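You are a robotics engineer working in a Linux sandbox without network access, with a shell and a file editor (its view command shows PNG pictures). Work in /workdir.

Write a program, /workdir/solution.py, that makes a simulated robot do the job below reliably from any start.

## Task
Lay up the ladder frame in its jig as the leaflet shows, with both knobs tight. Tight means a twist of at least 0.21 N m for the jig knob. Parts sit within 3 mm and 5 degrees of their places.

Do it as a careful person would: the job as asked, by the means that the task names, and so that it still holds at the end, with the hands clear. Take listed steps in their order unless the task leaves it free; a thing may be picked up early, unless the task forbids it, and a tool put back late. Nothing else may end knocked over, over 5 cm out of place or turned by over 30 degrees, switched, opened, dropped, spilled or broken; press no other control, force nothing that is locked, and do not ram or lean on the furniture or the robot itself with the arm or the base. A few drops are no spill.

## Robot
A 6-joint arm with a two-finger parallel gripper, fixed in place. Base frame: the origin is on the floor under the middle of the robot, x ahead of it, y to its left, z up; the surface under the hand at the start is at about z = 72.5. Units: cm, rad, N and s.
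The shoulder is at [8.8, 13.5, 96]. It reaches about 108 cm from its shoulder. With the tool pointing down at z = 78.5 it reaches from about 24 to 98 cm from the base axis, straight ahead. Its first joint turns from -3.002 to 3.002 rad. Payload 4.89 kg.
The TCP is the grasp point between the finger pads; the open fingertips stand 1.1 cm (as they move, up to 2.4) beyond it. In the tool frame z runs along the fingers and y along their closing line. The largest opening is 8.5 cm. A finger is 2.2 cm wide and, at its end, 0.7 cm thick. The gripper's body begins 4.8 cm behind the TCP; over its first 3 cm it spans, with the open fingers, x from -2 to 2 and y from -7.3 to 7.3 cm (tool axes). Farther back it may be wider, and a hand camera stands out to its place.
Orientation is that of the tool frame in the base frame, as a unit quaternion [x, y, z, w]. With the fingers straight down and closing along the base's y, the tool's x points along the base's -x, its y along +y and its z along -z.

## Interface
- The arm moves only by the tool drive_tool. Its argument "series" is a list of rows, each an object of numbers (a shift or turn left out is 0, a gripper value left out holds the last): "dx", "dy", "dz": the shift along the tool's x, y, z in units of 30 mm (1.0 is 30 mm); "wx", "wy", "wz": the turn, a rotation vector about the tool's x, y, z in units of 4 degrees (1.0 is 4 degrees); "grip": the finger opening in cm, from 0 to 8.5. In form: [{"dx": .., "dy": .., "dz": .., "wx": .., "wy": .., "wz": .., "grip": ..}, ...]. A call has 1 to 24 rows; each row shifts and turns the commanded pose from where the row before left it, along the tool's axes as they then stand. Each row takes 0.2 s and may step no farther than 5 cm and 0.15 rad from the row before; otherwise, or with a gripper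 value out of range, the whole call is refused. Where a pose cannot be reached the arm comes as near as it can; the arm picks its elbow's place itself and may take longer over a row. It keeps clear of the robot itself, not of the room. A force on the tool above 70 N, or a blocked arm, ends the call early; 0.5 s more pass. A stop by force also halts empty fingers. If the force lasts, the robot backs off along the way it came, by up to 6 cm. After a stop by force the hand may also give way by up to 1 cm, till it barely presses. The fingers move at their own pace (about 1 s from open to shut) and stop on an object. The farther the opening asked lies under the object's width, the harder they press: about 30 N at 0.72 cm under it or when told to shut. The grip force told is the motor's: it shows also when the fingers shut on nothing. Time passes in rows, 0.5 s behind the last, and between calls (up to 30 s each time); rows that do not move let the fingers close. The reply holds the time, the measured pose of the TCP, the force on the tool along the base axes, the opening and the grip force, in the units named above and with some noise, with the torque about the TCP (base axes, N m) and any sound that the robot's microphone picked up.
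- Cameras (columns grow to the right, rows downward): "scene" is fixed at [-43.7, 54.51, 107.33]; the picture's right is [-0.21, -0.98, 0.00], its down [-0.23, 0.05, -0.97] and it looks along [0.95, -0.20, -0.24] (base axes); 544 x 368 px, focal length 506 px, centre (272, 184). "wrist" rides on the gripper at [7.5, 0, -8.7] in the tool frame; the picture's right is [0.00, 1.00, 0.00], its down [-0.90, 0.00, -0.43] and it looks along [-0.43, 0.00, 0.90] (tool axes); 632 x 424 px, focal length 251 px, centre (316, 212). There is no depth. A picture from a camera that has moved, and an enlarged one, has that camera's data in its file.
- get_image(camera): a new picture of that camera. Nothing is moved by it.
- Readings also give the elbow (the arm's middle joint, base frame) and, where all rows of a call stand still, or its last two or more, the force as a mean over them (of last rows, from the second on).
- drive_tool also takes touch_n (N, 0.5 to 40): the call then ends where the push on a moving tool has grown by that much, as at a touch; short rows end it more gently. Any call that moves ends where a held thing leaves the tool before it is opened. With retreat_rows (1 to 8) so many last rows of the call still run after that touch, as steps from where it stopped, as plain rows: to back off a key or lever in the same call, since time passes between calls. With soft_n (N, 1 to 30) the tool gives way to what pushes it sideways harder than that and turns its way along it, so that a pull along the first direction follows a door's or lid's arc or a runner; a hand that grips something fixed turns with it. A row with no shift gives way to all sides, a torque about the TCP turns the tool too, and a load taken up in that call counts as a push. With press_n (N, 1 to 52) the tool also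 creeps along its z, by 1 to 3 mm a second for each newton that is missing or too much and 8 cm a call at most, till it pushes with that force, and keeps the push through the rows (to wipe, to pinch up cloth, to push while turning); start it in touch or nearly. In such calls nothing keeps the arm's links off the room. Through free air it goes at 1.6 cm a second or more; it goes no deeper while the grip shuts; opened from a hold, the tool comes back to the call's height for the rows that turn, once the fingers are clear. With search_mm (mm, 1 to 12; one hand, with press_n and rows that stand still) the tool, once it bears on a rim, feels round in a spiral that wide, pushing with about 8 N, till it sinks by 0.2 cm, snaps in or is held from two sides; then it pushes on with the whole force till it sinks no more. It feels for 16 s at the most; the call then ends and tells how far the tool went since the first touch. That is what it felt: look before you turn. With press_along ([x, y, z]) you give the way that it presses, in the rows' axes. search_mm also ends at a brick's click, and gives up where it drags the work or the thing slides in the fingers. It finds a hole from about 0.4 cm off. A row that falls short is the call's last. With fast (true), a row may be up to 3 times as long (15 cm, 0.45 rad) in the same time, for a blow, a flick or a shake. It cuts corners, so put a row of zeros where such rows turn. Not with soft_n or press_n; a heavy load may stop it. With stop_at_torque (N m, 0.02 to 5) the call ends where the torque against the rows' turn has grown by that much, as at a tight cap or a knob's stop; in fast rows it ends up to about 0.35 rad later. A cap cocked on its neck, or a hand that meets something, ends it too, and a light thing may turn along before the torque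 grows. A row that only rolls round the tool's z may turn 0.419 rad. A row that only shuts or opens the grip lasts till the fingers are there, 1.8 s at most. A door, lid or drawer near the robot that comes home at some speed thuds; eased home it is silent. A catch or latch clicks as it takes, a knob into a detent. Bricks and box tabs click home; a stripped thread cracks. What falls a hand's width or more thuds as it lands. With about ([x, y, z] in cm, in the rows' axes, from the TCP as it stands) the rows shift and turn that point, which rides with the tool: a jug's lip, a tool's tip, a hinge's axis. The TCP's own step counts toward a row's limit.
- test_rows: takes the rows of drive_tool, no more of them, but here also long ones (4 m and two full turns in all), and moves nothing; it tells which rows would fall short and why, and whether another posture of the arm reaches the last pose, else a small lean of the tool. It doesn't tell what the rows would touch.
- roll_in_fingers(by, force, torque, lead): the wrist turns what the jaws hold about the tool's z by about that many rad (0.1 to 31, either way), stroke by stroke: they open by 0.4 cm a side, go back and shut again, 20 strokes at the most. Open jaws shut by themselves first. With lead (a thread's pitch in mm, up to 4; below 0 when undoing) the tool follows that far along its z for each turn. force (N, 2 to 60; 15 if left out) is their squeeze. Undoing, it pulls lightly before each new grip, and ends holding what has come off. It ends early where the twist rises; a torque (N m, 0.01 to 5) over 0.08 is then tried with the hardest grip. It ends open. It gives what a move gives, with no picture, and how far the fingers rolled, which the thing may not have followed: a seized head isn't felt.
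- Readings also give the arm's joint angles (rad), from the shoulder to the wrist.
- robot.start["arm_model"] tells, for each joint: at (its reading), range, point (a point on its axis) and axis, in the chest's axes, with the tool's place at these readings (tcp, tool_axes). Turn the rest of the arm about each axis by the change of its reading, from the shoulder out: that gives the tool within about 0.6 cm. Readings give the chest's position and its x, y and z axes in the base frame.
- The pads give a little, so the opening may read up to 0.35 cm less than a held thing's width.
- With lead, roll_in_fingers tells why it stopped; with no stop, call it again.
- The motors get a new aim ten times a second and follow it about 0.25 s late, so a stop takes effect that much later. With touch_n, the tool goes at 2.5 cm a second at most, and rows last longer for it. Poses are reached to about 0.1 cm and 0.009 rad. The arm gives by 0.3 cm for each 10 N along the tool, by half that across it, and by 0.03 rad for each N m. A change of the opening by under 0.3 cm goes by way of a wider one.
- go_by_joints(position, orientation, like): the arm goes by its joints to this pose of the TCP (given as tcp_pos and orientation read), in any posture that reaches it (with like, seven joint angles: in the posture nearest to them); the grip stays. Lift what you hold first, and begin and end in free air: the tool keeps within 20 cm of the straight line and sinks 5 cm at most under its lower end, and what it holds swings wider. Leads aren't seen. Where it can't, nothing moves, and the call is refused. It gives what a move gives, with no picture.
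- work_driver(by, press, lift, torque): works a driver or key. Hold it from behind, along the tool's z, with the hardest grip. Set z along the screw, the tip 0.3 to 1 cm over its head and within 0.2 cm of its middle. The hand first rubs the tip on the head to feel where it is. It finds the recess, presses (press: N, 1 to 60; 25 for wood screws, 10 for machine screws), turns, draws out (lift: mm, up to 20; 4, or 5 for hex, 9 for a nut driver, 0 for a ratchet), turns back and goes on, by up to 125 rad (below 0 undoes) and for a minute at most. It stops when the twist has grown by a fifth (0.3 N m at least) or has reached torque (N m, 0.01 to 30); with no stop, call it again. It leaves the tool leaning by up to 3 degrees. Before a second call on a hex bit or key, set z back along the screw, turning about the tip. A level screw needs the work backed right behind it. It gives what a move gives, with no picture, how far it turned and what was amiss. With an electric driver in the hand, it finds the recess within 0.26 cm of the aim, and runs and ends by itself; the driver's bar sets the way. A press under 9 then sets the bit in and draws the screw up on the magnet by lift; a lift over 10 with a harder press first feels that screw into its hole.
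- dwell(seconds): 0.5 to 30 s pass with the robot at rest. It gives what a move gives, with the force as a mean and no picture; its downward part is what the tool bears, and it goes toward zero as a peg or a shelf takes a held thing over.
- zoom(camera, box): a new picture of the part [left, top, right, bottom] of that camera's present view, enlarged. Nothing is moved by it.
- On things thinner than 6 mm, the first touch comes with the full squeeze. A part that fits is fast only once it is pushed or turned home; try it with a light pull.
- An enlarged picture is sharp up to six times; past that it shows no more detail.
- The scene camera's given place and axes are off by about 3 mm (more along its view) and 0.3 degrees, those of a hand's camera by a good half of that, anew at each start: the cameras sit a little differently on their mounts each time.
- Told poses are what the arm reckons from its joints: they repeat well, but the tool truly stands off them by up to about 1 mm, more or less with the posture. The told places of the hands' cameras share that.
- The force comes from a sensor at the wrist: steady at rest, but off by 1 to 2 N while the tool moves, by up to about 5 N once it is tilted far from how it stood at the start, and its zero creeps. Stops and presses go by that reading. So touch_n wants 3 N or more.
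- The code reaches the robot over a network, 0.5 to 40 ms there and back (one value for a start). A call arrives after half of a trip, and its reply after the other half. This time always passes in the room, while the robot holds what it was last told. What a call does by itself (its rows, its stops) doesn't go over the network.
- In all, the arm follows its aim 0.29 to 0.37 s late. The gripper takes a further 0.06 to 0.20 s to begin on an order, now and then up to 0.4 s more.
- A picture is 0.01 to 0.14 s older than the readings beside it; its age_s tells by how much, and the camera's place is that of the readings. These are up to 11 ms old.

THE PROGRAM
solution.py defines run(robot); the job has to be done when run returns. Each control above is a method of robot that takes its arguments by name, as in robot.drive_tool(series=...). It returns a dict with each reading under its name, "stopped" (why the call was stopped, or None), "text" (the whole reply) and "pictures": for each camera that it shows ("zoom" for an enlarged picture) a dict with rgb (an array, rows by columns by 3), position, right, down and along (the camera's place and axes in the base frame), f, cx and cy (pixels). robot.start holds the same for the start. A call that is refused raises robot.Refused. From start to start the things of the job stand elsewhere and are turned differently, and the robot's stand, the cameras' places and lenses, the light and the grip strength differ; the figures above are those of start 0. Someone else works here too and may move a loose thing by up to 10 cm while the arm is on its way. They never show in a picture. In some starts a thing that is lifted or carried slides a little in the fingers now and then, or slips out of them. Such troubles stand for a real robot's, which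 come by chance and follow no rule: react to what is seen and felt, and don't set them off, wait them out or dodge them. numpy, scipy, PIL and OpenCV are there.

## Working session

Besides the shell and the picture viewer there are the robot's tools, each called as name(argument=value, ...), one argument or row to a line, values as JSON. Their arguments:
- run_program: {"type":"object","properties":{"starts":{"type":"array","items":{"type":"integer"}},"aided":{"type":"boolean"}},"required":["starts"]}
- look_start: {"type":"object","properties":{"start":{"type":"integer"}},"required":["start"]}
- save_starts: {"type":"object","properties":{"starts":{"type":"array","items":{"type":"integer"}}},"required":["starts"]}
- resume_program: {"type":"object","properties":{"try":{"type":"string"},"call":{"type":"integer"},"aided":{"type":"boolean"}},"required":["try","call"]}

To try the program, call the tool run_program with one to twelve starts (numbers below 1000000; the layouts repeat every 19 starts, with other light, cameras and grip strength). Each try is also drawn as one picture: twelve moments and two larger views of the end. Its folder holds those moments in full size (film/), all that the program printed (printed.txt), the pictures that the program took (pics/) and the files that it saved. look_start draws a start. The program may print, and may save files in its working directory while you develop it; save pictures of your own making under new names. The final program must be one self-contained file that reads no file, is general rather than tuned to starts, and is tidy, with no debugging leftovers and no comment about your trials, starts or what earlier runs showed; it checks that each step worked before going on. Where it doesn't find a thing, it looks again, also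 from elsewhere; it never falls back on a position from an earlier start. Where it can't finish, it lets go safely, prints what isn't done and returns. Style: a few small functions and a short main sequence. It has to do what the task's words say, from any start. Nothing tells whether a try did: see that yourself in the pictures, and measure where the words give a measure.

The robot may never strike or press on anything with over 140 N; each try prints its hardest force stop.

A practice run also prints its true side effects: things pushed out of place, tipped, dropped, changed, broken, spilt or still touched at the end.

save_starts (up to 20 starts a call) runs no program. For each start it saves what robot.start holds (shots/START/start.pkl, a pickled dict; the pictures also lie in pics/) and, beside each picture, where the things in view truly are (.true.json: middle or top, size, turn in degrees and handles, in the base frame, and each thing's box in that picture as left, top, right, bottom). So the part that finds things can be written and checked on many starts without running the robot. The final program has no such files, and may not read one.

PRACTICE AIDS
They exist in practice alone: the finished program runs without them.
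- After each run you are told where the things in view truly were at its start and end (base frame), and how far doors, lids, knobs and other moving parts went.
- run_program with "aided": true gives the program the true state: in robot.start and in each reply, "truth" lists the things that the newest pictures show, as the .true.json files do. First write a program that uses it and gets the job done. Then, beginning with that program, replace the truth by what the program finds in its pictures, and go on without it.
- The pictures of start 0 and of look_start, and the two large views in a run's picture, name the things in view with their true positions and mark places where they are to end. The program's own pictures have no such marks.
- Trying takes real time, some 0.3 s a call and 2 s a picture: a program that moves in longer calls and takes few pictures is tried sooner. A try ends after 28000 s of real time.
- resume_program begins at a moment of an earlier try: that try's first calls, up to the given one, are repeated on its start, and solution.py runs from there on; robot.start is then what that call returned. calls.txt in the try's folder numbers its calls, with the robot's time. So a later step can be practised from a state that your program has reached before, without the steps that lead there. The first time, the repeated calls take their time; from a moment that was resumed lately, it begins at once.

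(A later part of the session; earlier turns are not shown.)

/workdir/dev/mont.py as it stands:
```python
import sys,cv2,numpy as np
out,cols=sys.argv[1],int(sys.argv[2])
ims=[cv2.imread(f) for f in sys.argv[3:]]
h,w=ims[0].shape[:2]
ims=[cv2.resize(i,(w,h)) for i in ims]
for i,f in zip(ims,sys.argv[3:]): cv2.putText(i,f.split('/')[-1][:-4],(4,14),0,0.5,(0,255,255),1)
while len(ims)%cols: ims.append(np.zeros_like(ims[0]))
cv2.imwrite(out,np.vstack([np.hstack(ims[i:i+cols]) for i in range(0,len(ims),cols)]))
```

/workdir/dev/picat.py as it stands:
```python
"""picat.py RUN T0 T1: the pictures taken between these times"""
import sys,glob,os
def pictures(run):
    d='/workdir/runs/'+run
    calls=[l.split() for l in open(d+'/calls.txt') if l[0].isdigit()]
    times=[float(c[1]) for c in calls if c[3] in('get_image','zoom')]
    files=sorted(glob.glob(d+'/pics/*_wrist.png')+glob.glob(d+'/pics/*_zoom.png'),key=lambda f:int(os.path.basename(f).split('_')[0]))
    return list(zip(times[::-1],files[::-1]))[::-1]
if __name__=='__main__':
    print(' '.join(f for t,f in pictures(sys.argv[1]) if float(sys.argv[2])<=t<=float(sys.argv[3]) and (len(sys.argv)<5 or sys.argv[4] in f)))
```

View /workdir/runs/022_start16/film.png

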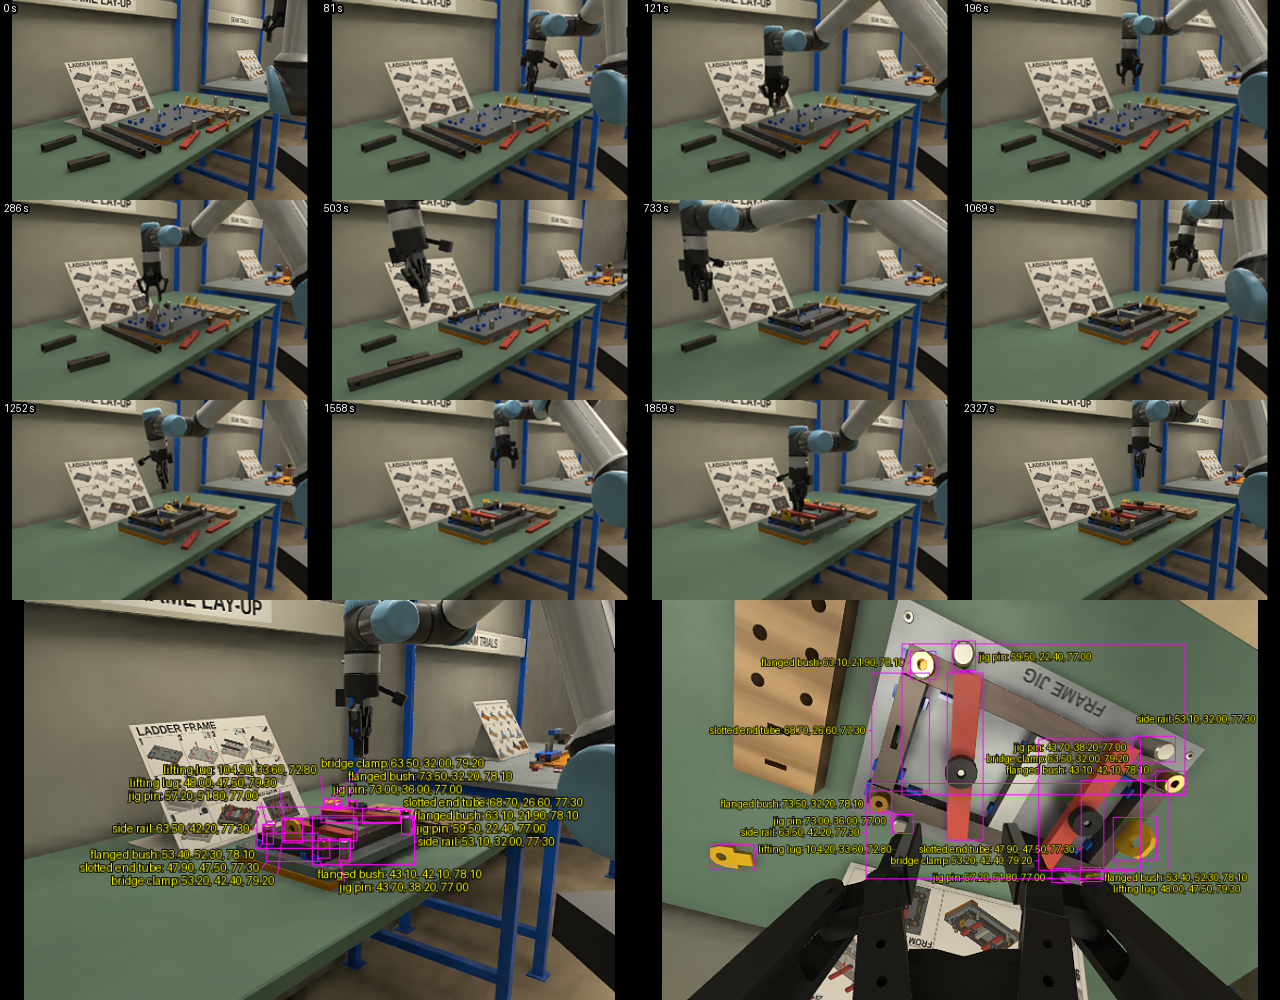

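```bash
cd /workdir; awk '$1>=1371' runs/022_start16/log.txt | grep -v -E "host" | cut -c1-175 | head -120; python dev/mont.py /tmp/m.png 2 $(python dev/picat.py 022_start16 1295 1386 zoom)
```

```text
1371 seen lug 0.72 [-0.   -0.03  0.    0.01 -0.    0.01] grasp 0.34 0.6 [27.7   8.72  5.64  2.99  0.55  0.03]
1378 grip 0.59 27.1 [-0.01  0.01 -0.06 -0.    0.   -0.  ] [0.7, 0.8, 0.1] [-0.09, 0.09, 0.02]
1384 in hand 0.73 0.73 [ 0. -0.  0.  0.  0. -0.] 0.59 [1.9, -1.0, -2.4] [0.14, 0.12, 0.14]
1385 in hand 0.74 0.74 [ 0.   -0.01  0.   -0.    0.    0.  ] 0.59 [1.8, -0.8, -2.7] [0.18, 0.06, 0.15]
1387 down [0.02 0.01 2.32] [1.8, -2.1, -1.5] [0.18, 0.11, 0.18]
1404 searched [-0.32 -0.18  1.79] [3.5, -2.9, 2.8] 
1406 in hand 0.7 0.73 [ 0.42  0.01  0.03  0.   -0.28  0.  ] 0.59 [1.2, -1.0, -3.3] [0.24, -0.02, 0.09]
1409 down [-0.    0.02  2.26] [2.1, -0.6, -2.1] [0.1, 0.21, 0.09]
1427 searched [0.28 0.19 1.95] [0.4, 0.7, 4.2] 
1429 in hand 0.67 0.73 [-0.78  0.02  0.14 -0.    0.28  0.  ] 0.59 [1.5, 0.0, -3.1] [0.11, 0.06, 0.05]
1432 down [-0.05 -0.09  2.06] [0.6, -2.1, -1.2] [0.13, 0.12, 0.11]
1449 searched [-0.23 -0.11  1.79] [1.7, -4.3, 5.3] 
1451 in hand 0.64 0.71 [-0.2  -0.16 -0.76  0.02  0.4   0.02] 0.59 [1.1, -0.9, -3.0] [0.21, -0.01, 0.06]
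1455 down [-0.04 -0.03  1.49] [2.7, -0.9, -0.8] [0.29, -0.16, 0.18]
1472 searched [-0.21 -0.06  1.32] [2.0, -2.5, 3.4] 
1474 TROUBLE the lug does not go in 0.59 [67.17 25.52 84.15] 
1475 TROUBLE no free place for the lug 0.59 [67.1  25.54 85.33] 
1476 TROUBLE no free place for the lug 0.59 [67.09 25.56 86.55] 
1478 TROUBLE no free place for the lug 0.59 [67.1  25.55 87.76] 
1479 TROUBLE no free place for the lug 0.59 [67.13 25.56 88.98] 
1481 TROUBLE no free place for the lug 0.59 [67.08 25.57 90.16] 
1482 TROUBLE no free place for the lug 0.59 [67.01 25.59 91.33] 
1484 TROUBLE no free place for the lug 0.59 [67.02 25.59 92.6 ] 
1485 TROUBLE no free place for the lug 0.59 [67.04 25.61 93.8 ] 
1486 TROUBLE no free place for the lug 0.59 [66.99 25.59 94.99] 
1488 TROUBLE no free place for the lug 0.59 [67.   25.59 96.17] 
1489 TROUBLE no free place for the lug 0.59 [66.9  25.62 97.36] 
1491 TROUBLE no free place for the lug 0.59 [66.93 25.61 98.6 ] 
1492 TROUBLE no free place for the lug 0.59 [66.85 25.62 99.76] 
1494 TROUBLE no free place for the lug 0.59 [ 66.86  25.64 101.01] 
1494 GAVE UP a lug could not be seated
1500 seen clamp 0.94 [-0.02  0.01 -0.   -0.    0.    0.  ] grasp 0.37 2.5 [ -8.55 -16.43  -0.96   0.47  -3.1    0.  ]
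1507 grip 2.48 28.3 [ 0.03  0.03 -0.08  0.    0.01 -0.  ] [-0.3, -0.1, 3.7] [-0.11, 0.23, 0.07]
1512 DROPPED clamp [-7.95 -7.47  7.28 -0.    0.    1.  ]
1512 TROUBLE dropped on purpose 4.96 [49.74 39.32 85.88] 
1520 match clamp 0.87 [-5.76 -6.44  2.51  0.    0.    1.29]
1520   TRUTH [ 0.   -0.02 -0.05] tilt 0 mine 0.0
1529 seen clamp 0.91 [-0.02 -0.03  0.   -0.   -0.   -0.  ] grasp 0.21 2.5 [-5.76 -6.44  5.14  1.89 -2.51 -0.  ]
1536 grip 2.51 27.9 [ 0.    0.04 -0.06 -0.   -0.    0.  ] [0.6, 1.0, 0.0] [-0.17, 0.05, 0.01]
1540 in hand 0.87 0.87 [ 0.05 -0.03  0.02 -0.   -0.    0.  ] 2.51 [-0.3, 0.6, -1.3] [-0.12, -0.05, 0.01]
1541 in hand 0.86 0.86 [ 0.01  0.01  0.    0.   -0.    0.  ] 2.51 [1.0, 0.2, -1.2] [-0.05, 0.11, 0.01]
1545 down [ 0.01 -0.01  0.13] [-0.7, 0.1, 1.7] [-0.09, 0.06, 0.02]
1552 PLACED clamp 0.9 0.7 [ 0.14 -0.06 -0.14 -0.   -0.   -0.  ]
1555 seen lug 0.29 [ 0.1  -0.06 -0.04 -0.09 -0.   -0.22] grasp 0.06 0.6 [14.8  -0.94  9.64 -2.19  2.25 -0.  ]
1555 TROUBLE the lug is not where it was 4.5 [68.19 25.95 96.71] 
1566 seen clamp 0.94 [-0.02 -0.   -0.   -0.    0.   -0.  ] grasp 0.27 2.5 [ 11.   -17.31  -0.97   0.    -3.14   0.  ]
1574 grip 2.51 28.0 [-0.03 -0.04 -0.05 -0.    0.   -0.  ] [0.4, 0.9, 0.3] [-0.22, -0.02, -0.02]
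1579 DROPPED clamp [ 9.06 -8.    5.77  0.   -0.    0.85]
1579 TROUBLE dropped on purpose 5.08 [60.57 27.25 85.94] 
1586 match clamp 0.93 [  6.1  -21.57  -3.6    0.     0.     1.3 ]
1586   TRUTH [-0.03 -0.1  -0.05] tilt 0 mine 0.0
1595 seen clamp 0.93 [-0.03 -0.   -0.   -0.   -0.   -0.  ] grasp 0.25 2.5 [  6.1  -21.57  -0.97   1.9   -2.5   -0.  ]
1603 grip 2.51 28.0 [-0.   -0.02  0.1  -0.   -0.   -0.  ] [0.2, 0.6, 0.3] [-0.13, 0.04, -0.01]
1608 in hand 0.89 0.89 [-0.04 -0.01 -0.02  0.   -0.    0.  ] 2.51 [0.6, 0.9, -1.5] [-0.16, 0.07, 0.02]
1610 in hand 0.89 0.89 [ 0.03 -0.02  0.01 -0.   -0.    0.  ] 2.51 [0.3, 0.8, -1.3] [-0.14, 0.04, 0.01]
1614 down [ 0.03 -0.01 -0.01] [0.8, 1.2, 0.6] [-0.22, 0.12, 0.02]
1620 PLACED clamp 0.9 0.53 [-0.02  0.01 -0.16  0.   -0.01 -0.  ]
1627 seen knob 0.88 [ 0.01  0.01 -0.    0.   -0.   -0.  ] grasp 0.14 3.17 [ 46.29 -12.69  -0.59   0.81  -3.03   0.  ]
1634 grip 3.07 27.4 [-0.    0.01  0.06  0.   -0.    0.  ] [0.2, 0.9, 0.1] [-0.16, 0.02, 0.01]
1643 DROPPED knob [-5.72 -0.4   7.   -0.   -0.    0.76]
1643 TROUBLE dropped on purpose 5.61 [53.12 42.31 85.69] 
1651 match knob 0.55 [-4.4  -0.45  1.41 -0.01 -3.14  0.  ]
1661   close 0.86 [-4.38 -0.43  1.32 -0.06 -3.14  0.  ] [ 0.  0. -1.]
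1698 seen knob 0.76 [ 0.11 -0.01 -0.   -0.    0.   -0.01] grasp 4.79 3.17 [-3.17 -0.42  2.64  0.02 -2.39  0.01]
1704 grip 3.19 27.7 [-0.01  0.01 -0.04  0.    0.   -0.  ] [0.6, 1.1, 0.2] [-0.19, 0.1, 0.14]
1714 parked [-27.    -0.    -2.    -0.21   1.56   0.21] [0.11 0.09 0.12] [-0.5, -0.4, 0.5]
1733 seen knob 0.77 [ 0.   -0.08 -0.1   0.   -0.    0.  ] grasp 1.43 3.17 [-25.26   0.47  -0.37   0.37  -2.82   0.06]
1740 grip 3.13 27.4 [-0.01  0.01  0.07 -0.    0.01  0.  ] [0.8, 1.5, 0.8] [-0.24, 0.04, 0.07]
1746 parked [-30.    -3.    -2.82  -0.     0.32   0.  ] [-0.03  0.01 -0.03] [-1.5, -0.1, 0.4]
1754 seen knob 0.27 [-0.01 -0.04 -0.   -0.01  0.    0.02] grasp 0.48 3.17 [-29.42  -3.    -0.5    0.    -2.8    0.  ]
1754 TROUBLE the knob is not where it was 4.65 [37.67 53.63 84.11] 
1767 match knob 0.88 [-30.25  -2.99  -3.18  -0.     0.    -0.01]
1776 seen knob 0.89 [-0.04 -0.08 -0.    0.    0.    0.02] grasp 0.14 3.17 [-30.25  -2.99  -0.57   2.21  -2.23  -0.  ]
1782 grip 3.13 27.5 [-0.    0.05 -0.06  0.   -0.   -0.  ] [0.0, 0.8, 0.6] [-0.13, -0.01, 0.03]
1787 in hand 0.75 0.75 [ 0.06 -0.    0.03 -0.   -0.    0.  ] 3.13 [-0.9, 1.7, -0.5] [-0.27, -0.12, 0.0]
1788 in hand 0.73 0.73 [-0.01 -0.01 -0.   -0.    0.    0.  ] 3.13 [0.6, 1.1, -0.5] [-0.2, 0.08, 0.01]
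1791 down [0.04 0.05 0.81] [0.3, 0.7, 0.8] [-0.13, 0.02, 0.01]
1793 searched [-0.07 -0.03  0.15] [0.2, 1.2, 0.4]  | stopped in row 3: it sank and bears again, or is held from two sides; the commanded pose is now the measured one
1859 rolled [53.06 42.21 83.26] 4.71 [-0.21, 0.01, 0.01]  | fingers rolled: 18.326 | strokes: 7
1923 rolled [53.13 42.23 83.03] 4.71 [-0.2, -0.03, 0.01]  | fingers rolled: 15.708 | strokes: 6
1960 rolled [53.15 42.27 83.  ] 4.71 [-0.16, -0.07, 0.0]  | fingers rolled: 3.979 | strokes: 4 | stopped: the twist at the wrist rose to the torque asked for
1964 PLACED knob 0.85 0.26 [ 0.05 -0.   -0.06 -0.01  0.    0.  ]
1970 seen knob 0.85 [-0.04 -0.02 -0.    0.   -0.   -0.  ] grasp 0.22 3.17 [23.87 20.65 -0.88 -1.49  2.61  0.11]
1977 grip 3.16 28.3 [ 0.02  0.01  0.01  0.   -0.    0.  ] [-0.1, 0.7, -0.5] [-0.14, -0.03, -0.04]
1990 parked [-27.    -0.    -3.18  -0.     0.     0.  ] [-0.   -0.07 -0.01] [-0.1, 1.1, -0.2]
1997 seen knob 0.88 [ 0.11 -0.03  0.    0.    0.   -0.01] grasp 0.14 3.17 [-27.    -0.    -0.57   2.22  -2.22  -0.  ]
2003 grip 3.13 27.4 [-0.03  0.01 -0.03  0.   -0.   -0.  ] [-0.7, 1.0, 0.2] [-0.15, -0.06, 0.02]
2010 DROPPED knob [ 7.4   0.    7.    0.   -0.   -0.52]
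2010 TROUBLE dropped on purpose 5.64 [63.6  31.76 85.63] 
2018 match knob 0.75 [ 4.86  1.62  0.4  -0.    0.   -0.01]
2038 seen knob 0.74 [-0.05  0.01  0.    0.   -0.    0.01] grasp 1.26 3.17 [ 4.86  1.62  3.01 -0.01 -3.14  0.  ]
2044 grip 3.13 27.8 [-0.01  0.05 -0.02  0.   -0.    0.  ] [-0.4, 0.9, -0.2] [-0.14, -0.04, 0.0]
2050 in hand 0.4 0.83 [ 0.75 -0.   -0.02  0.   -0.48 -0.  ] 3.07 [-0.8, 0.8, -0.4] [-0.13, -0.11, -0.01]
2052 in hand 0.81 0.81 [-0.06  0.   -0.03  0.   -0.    0.  ] 3.07 [-1.0, 1.7, 0.3] [-0.24, -0.14, 0.15]
2055 down [-0.02 -0.    0.14] [-0.3, 1.9, 1.9] [-0.3, -0.1, 0.14]
2117 rolled [64.26 31.96 83.08] 4.68 [-0.23, -0.2, 0.15]  | fingers rolled: 3.473 | strokes: 6 | stopped: the twist at the wrist rose to the torque asked for
2121 PLACED knob 0.84 1.59 [-0.13 -0.19  0.42 -0.01  0.01 -0.  ]
2124 PLACED knob 0.86 2.05 [-0.01 -0.05  0.61 -0.01  0.02 -0.01]
2129 PLACED knob 0.87 2.08 [-0.01 -0.02  0.62  0.    0.02 -0.  ]
2129 TROUBLE the knob does not sit right 4.5 [63.81 31.47 95.69] 
2138 match knob 0.57 [7.32 0.13 4.1  0.   0.   0.01]
2150   close 0.81 [ 7.41  0.    4.75 -0.    0.   -0.  ] [0. 0. 1.]
2157 seen knob 0.82 [-0.03 -0.04  0.    0.   -0.    0.02] grasp 0.14 3.17 [ 7.41  0.    7.36  1.57 -2.72  0.  ]
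2163 grip 3.19 27.6 [-0.04 -0.03 -0.02 -0.    0.    0.  ] [0.2, -1.0, -0.8] [-0.24, -0.08, 0.04]
2165 FAST [-0.02 -0.    0.27] [-3.7, -1.1, 2.8]
2232 rolled [63.54 31.78 83.4 ] 4.8 [-0.2, -0.02, 0.0]  | fingers rolled: 18.326 | strokes: 7
2298 rolled [63.53 31.75 83.18] 4.8 [-0.09, -0.01, 0.0]  | fingers rolled: 15.708 | strokes: 6
2322 rolled [63.57 31.81 83.25] 4.84 [-0.15, 0.0, -0.01]  | fingers rolled: 0.524 | strokes: 2 | stopped: the twist at the wrist rose to the torque asked for
2326 PLACED knob 0.85 0.31 [ 0.03  0.   -0.09 -0.02 -0.    0.  ]
```

View /tmp/m.png

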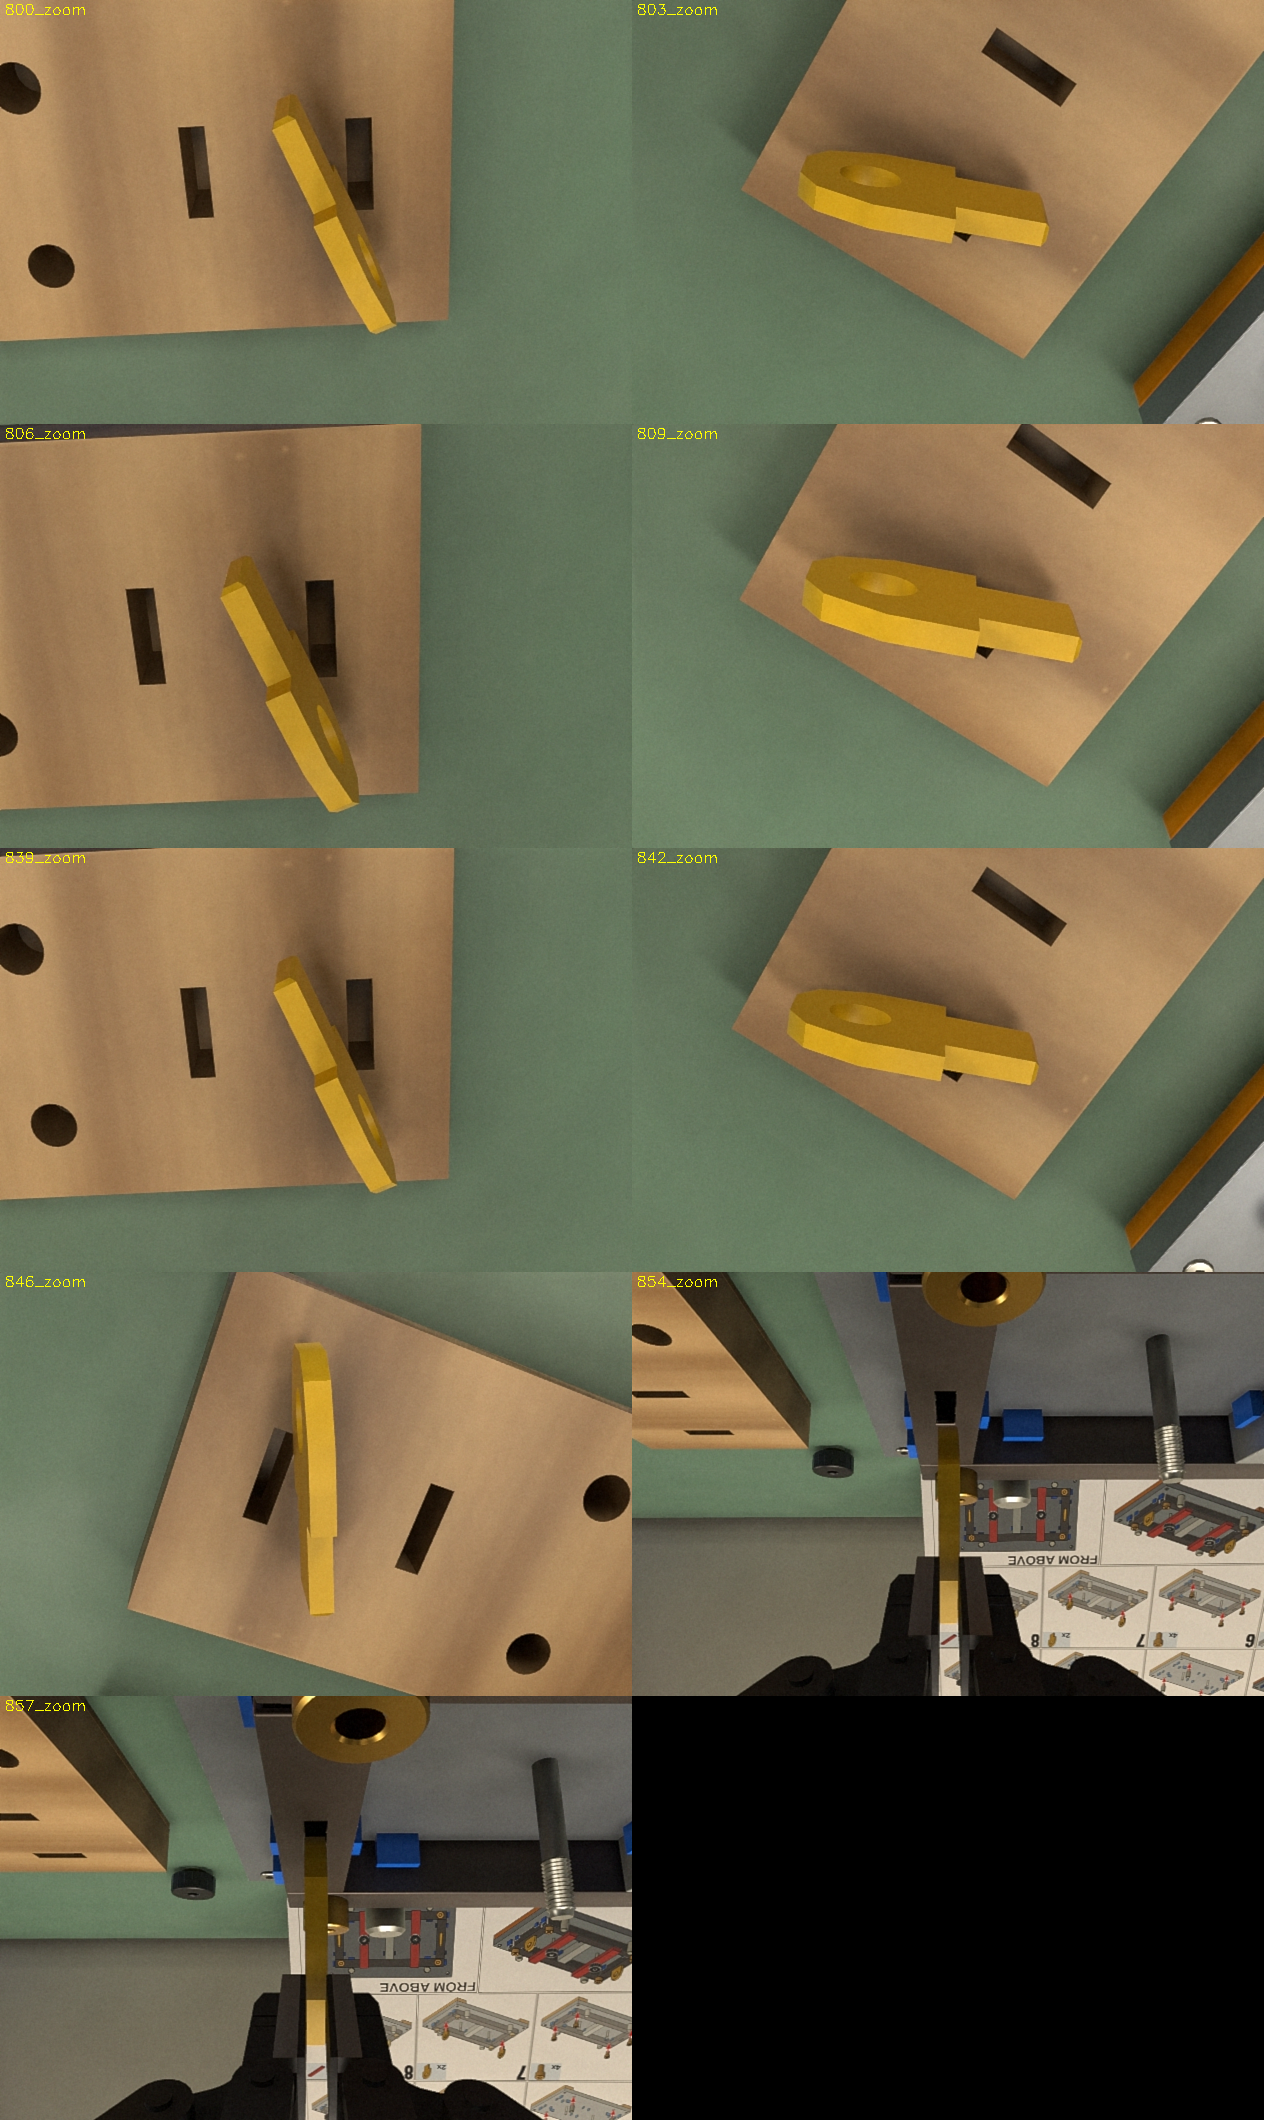

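```bash
cd /workdir; python dev/mont.py /tmp/m.png 3 $(python dev/picat.py 022_start16 2016 2122); python -c "
import cv2; i=cv2.imread('/tmp/m.png'); cv2.imwrite('/tmp/m.png',cv2.resize(i,None,fx=.7,fy=.7,interpolation=cv2.INTER_AREA))"; awk '$2>2036 && $2<2052' runs/022_start16/calls.txt
```

```text
1055 2036.4 s drive_tool
1056 2038.2 s drive_tool
1057 2038.2 s get_image
1058 2038.3 s zoom
1059 2039.1 s drive_tool
1060 2040.2 s drive_tool
1061 2043.2 s drive_tool
1062 2044.4 s drive_tool
1063 2045.8 s drive_tool
1064 2047.0 s drive_tool
1065 2050.4 s drive_tool
1066 2050.4 s get_image
1067 2050.4 s zoom
```

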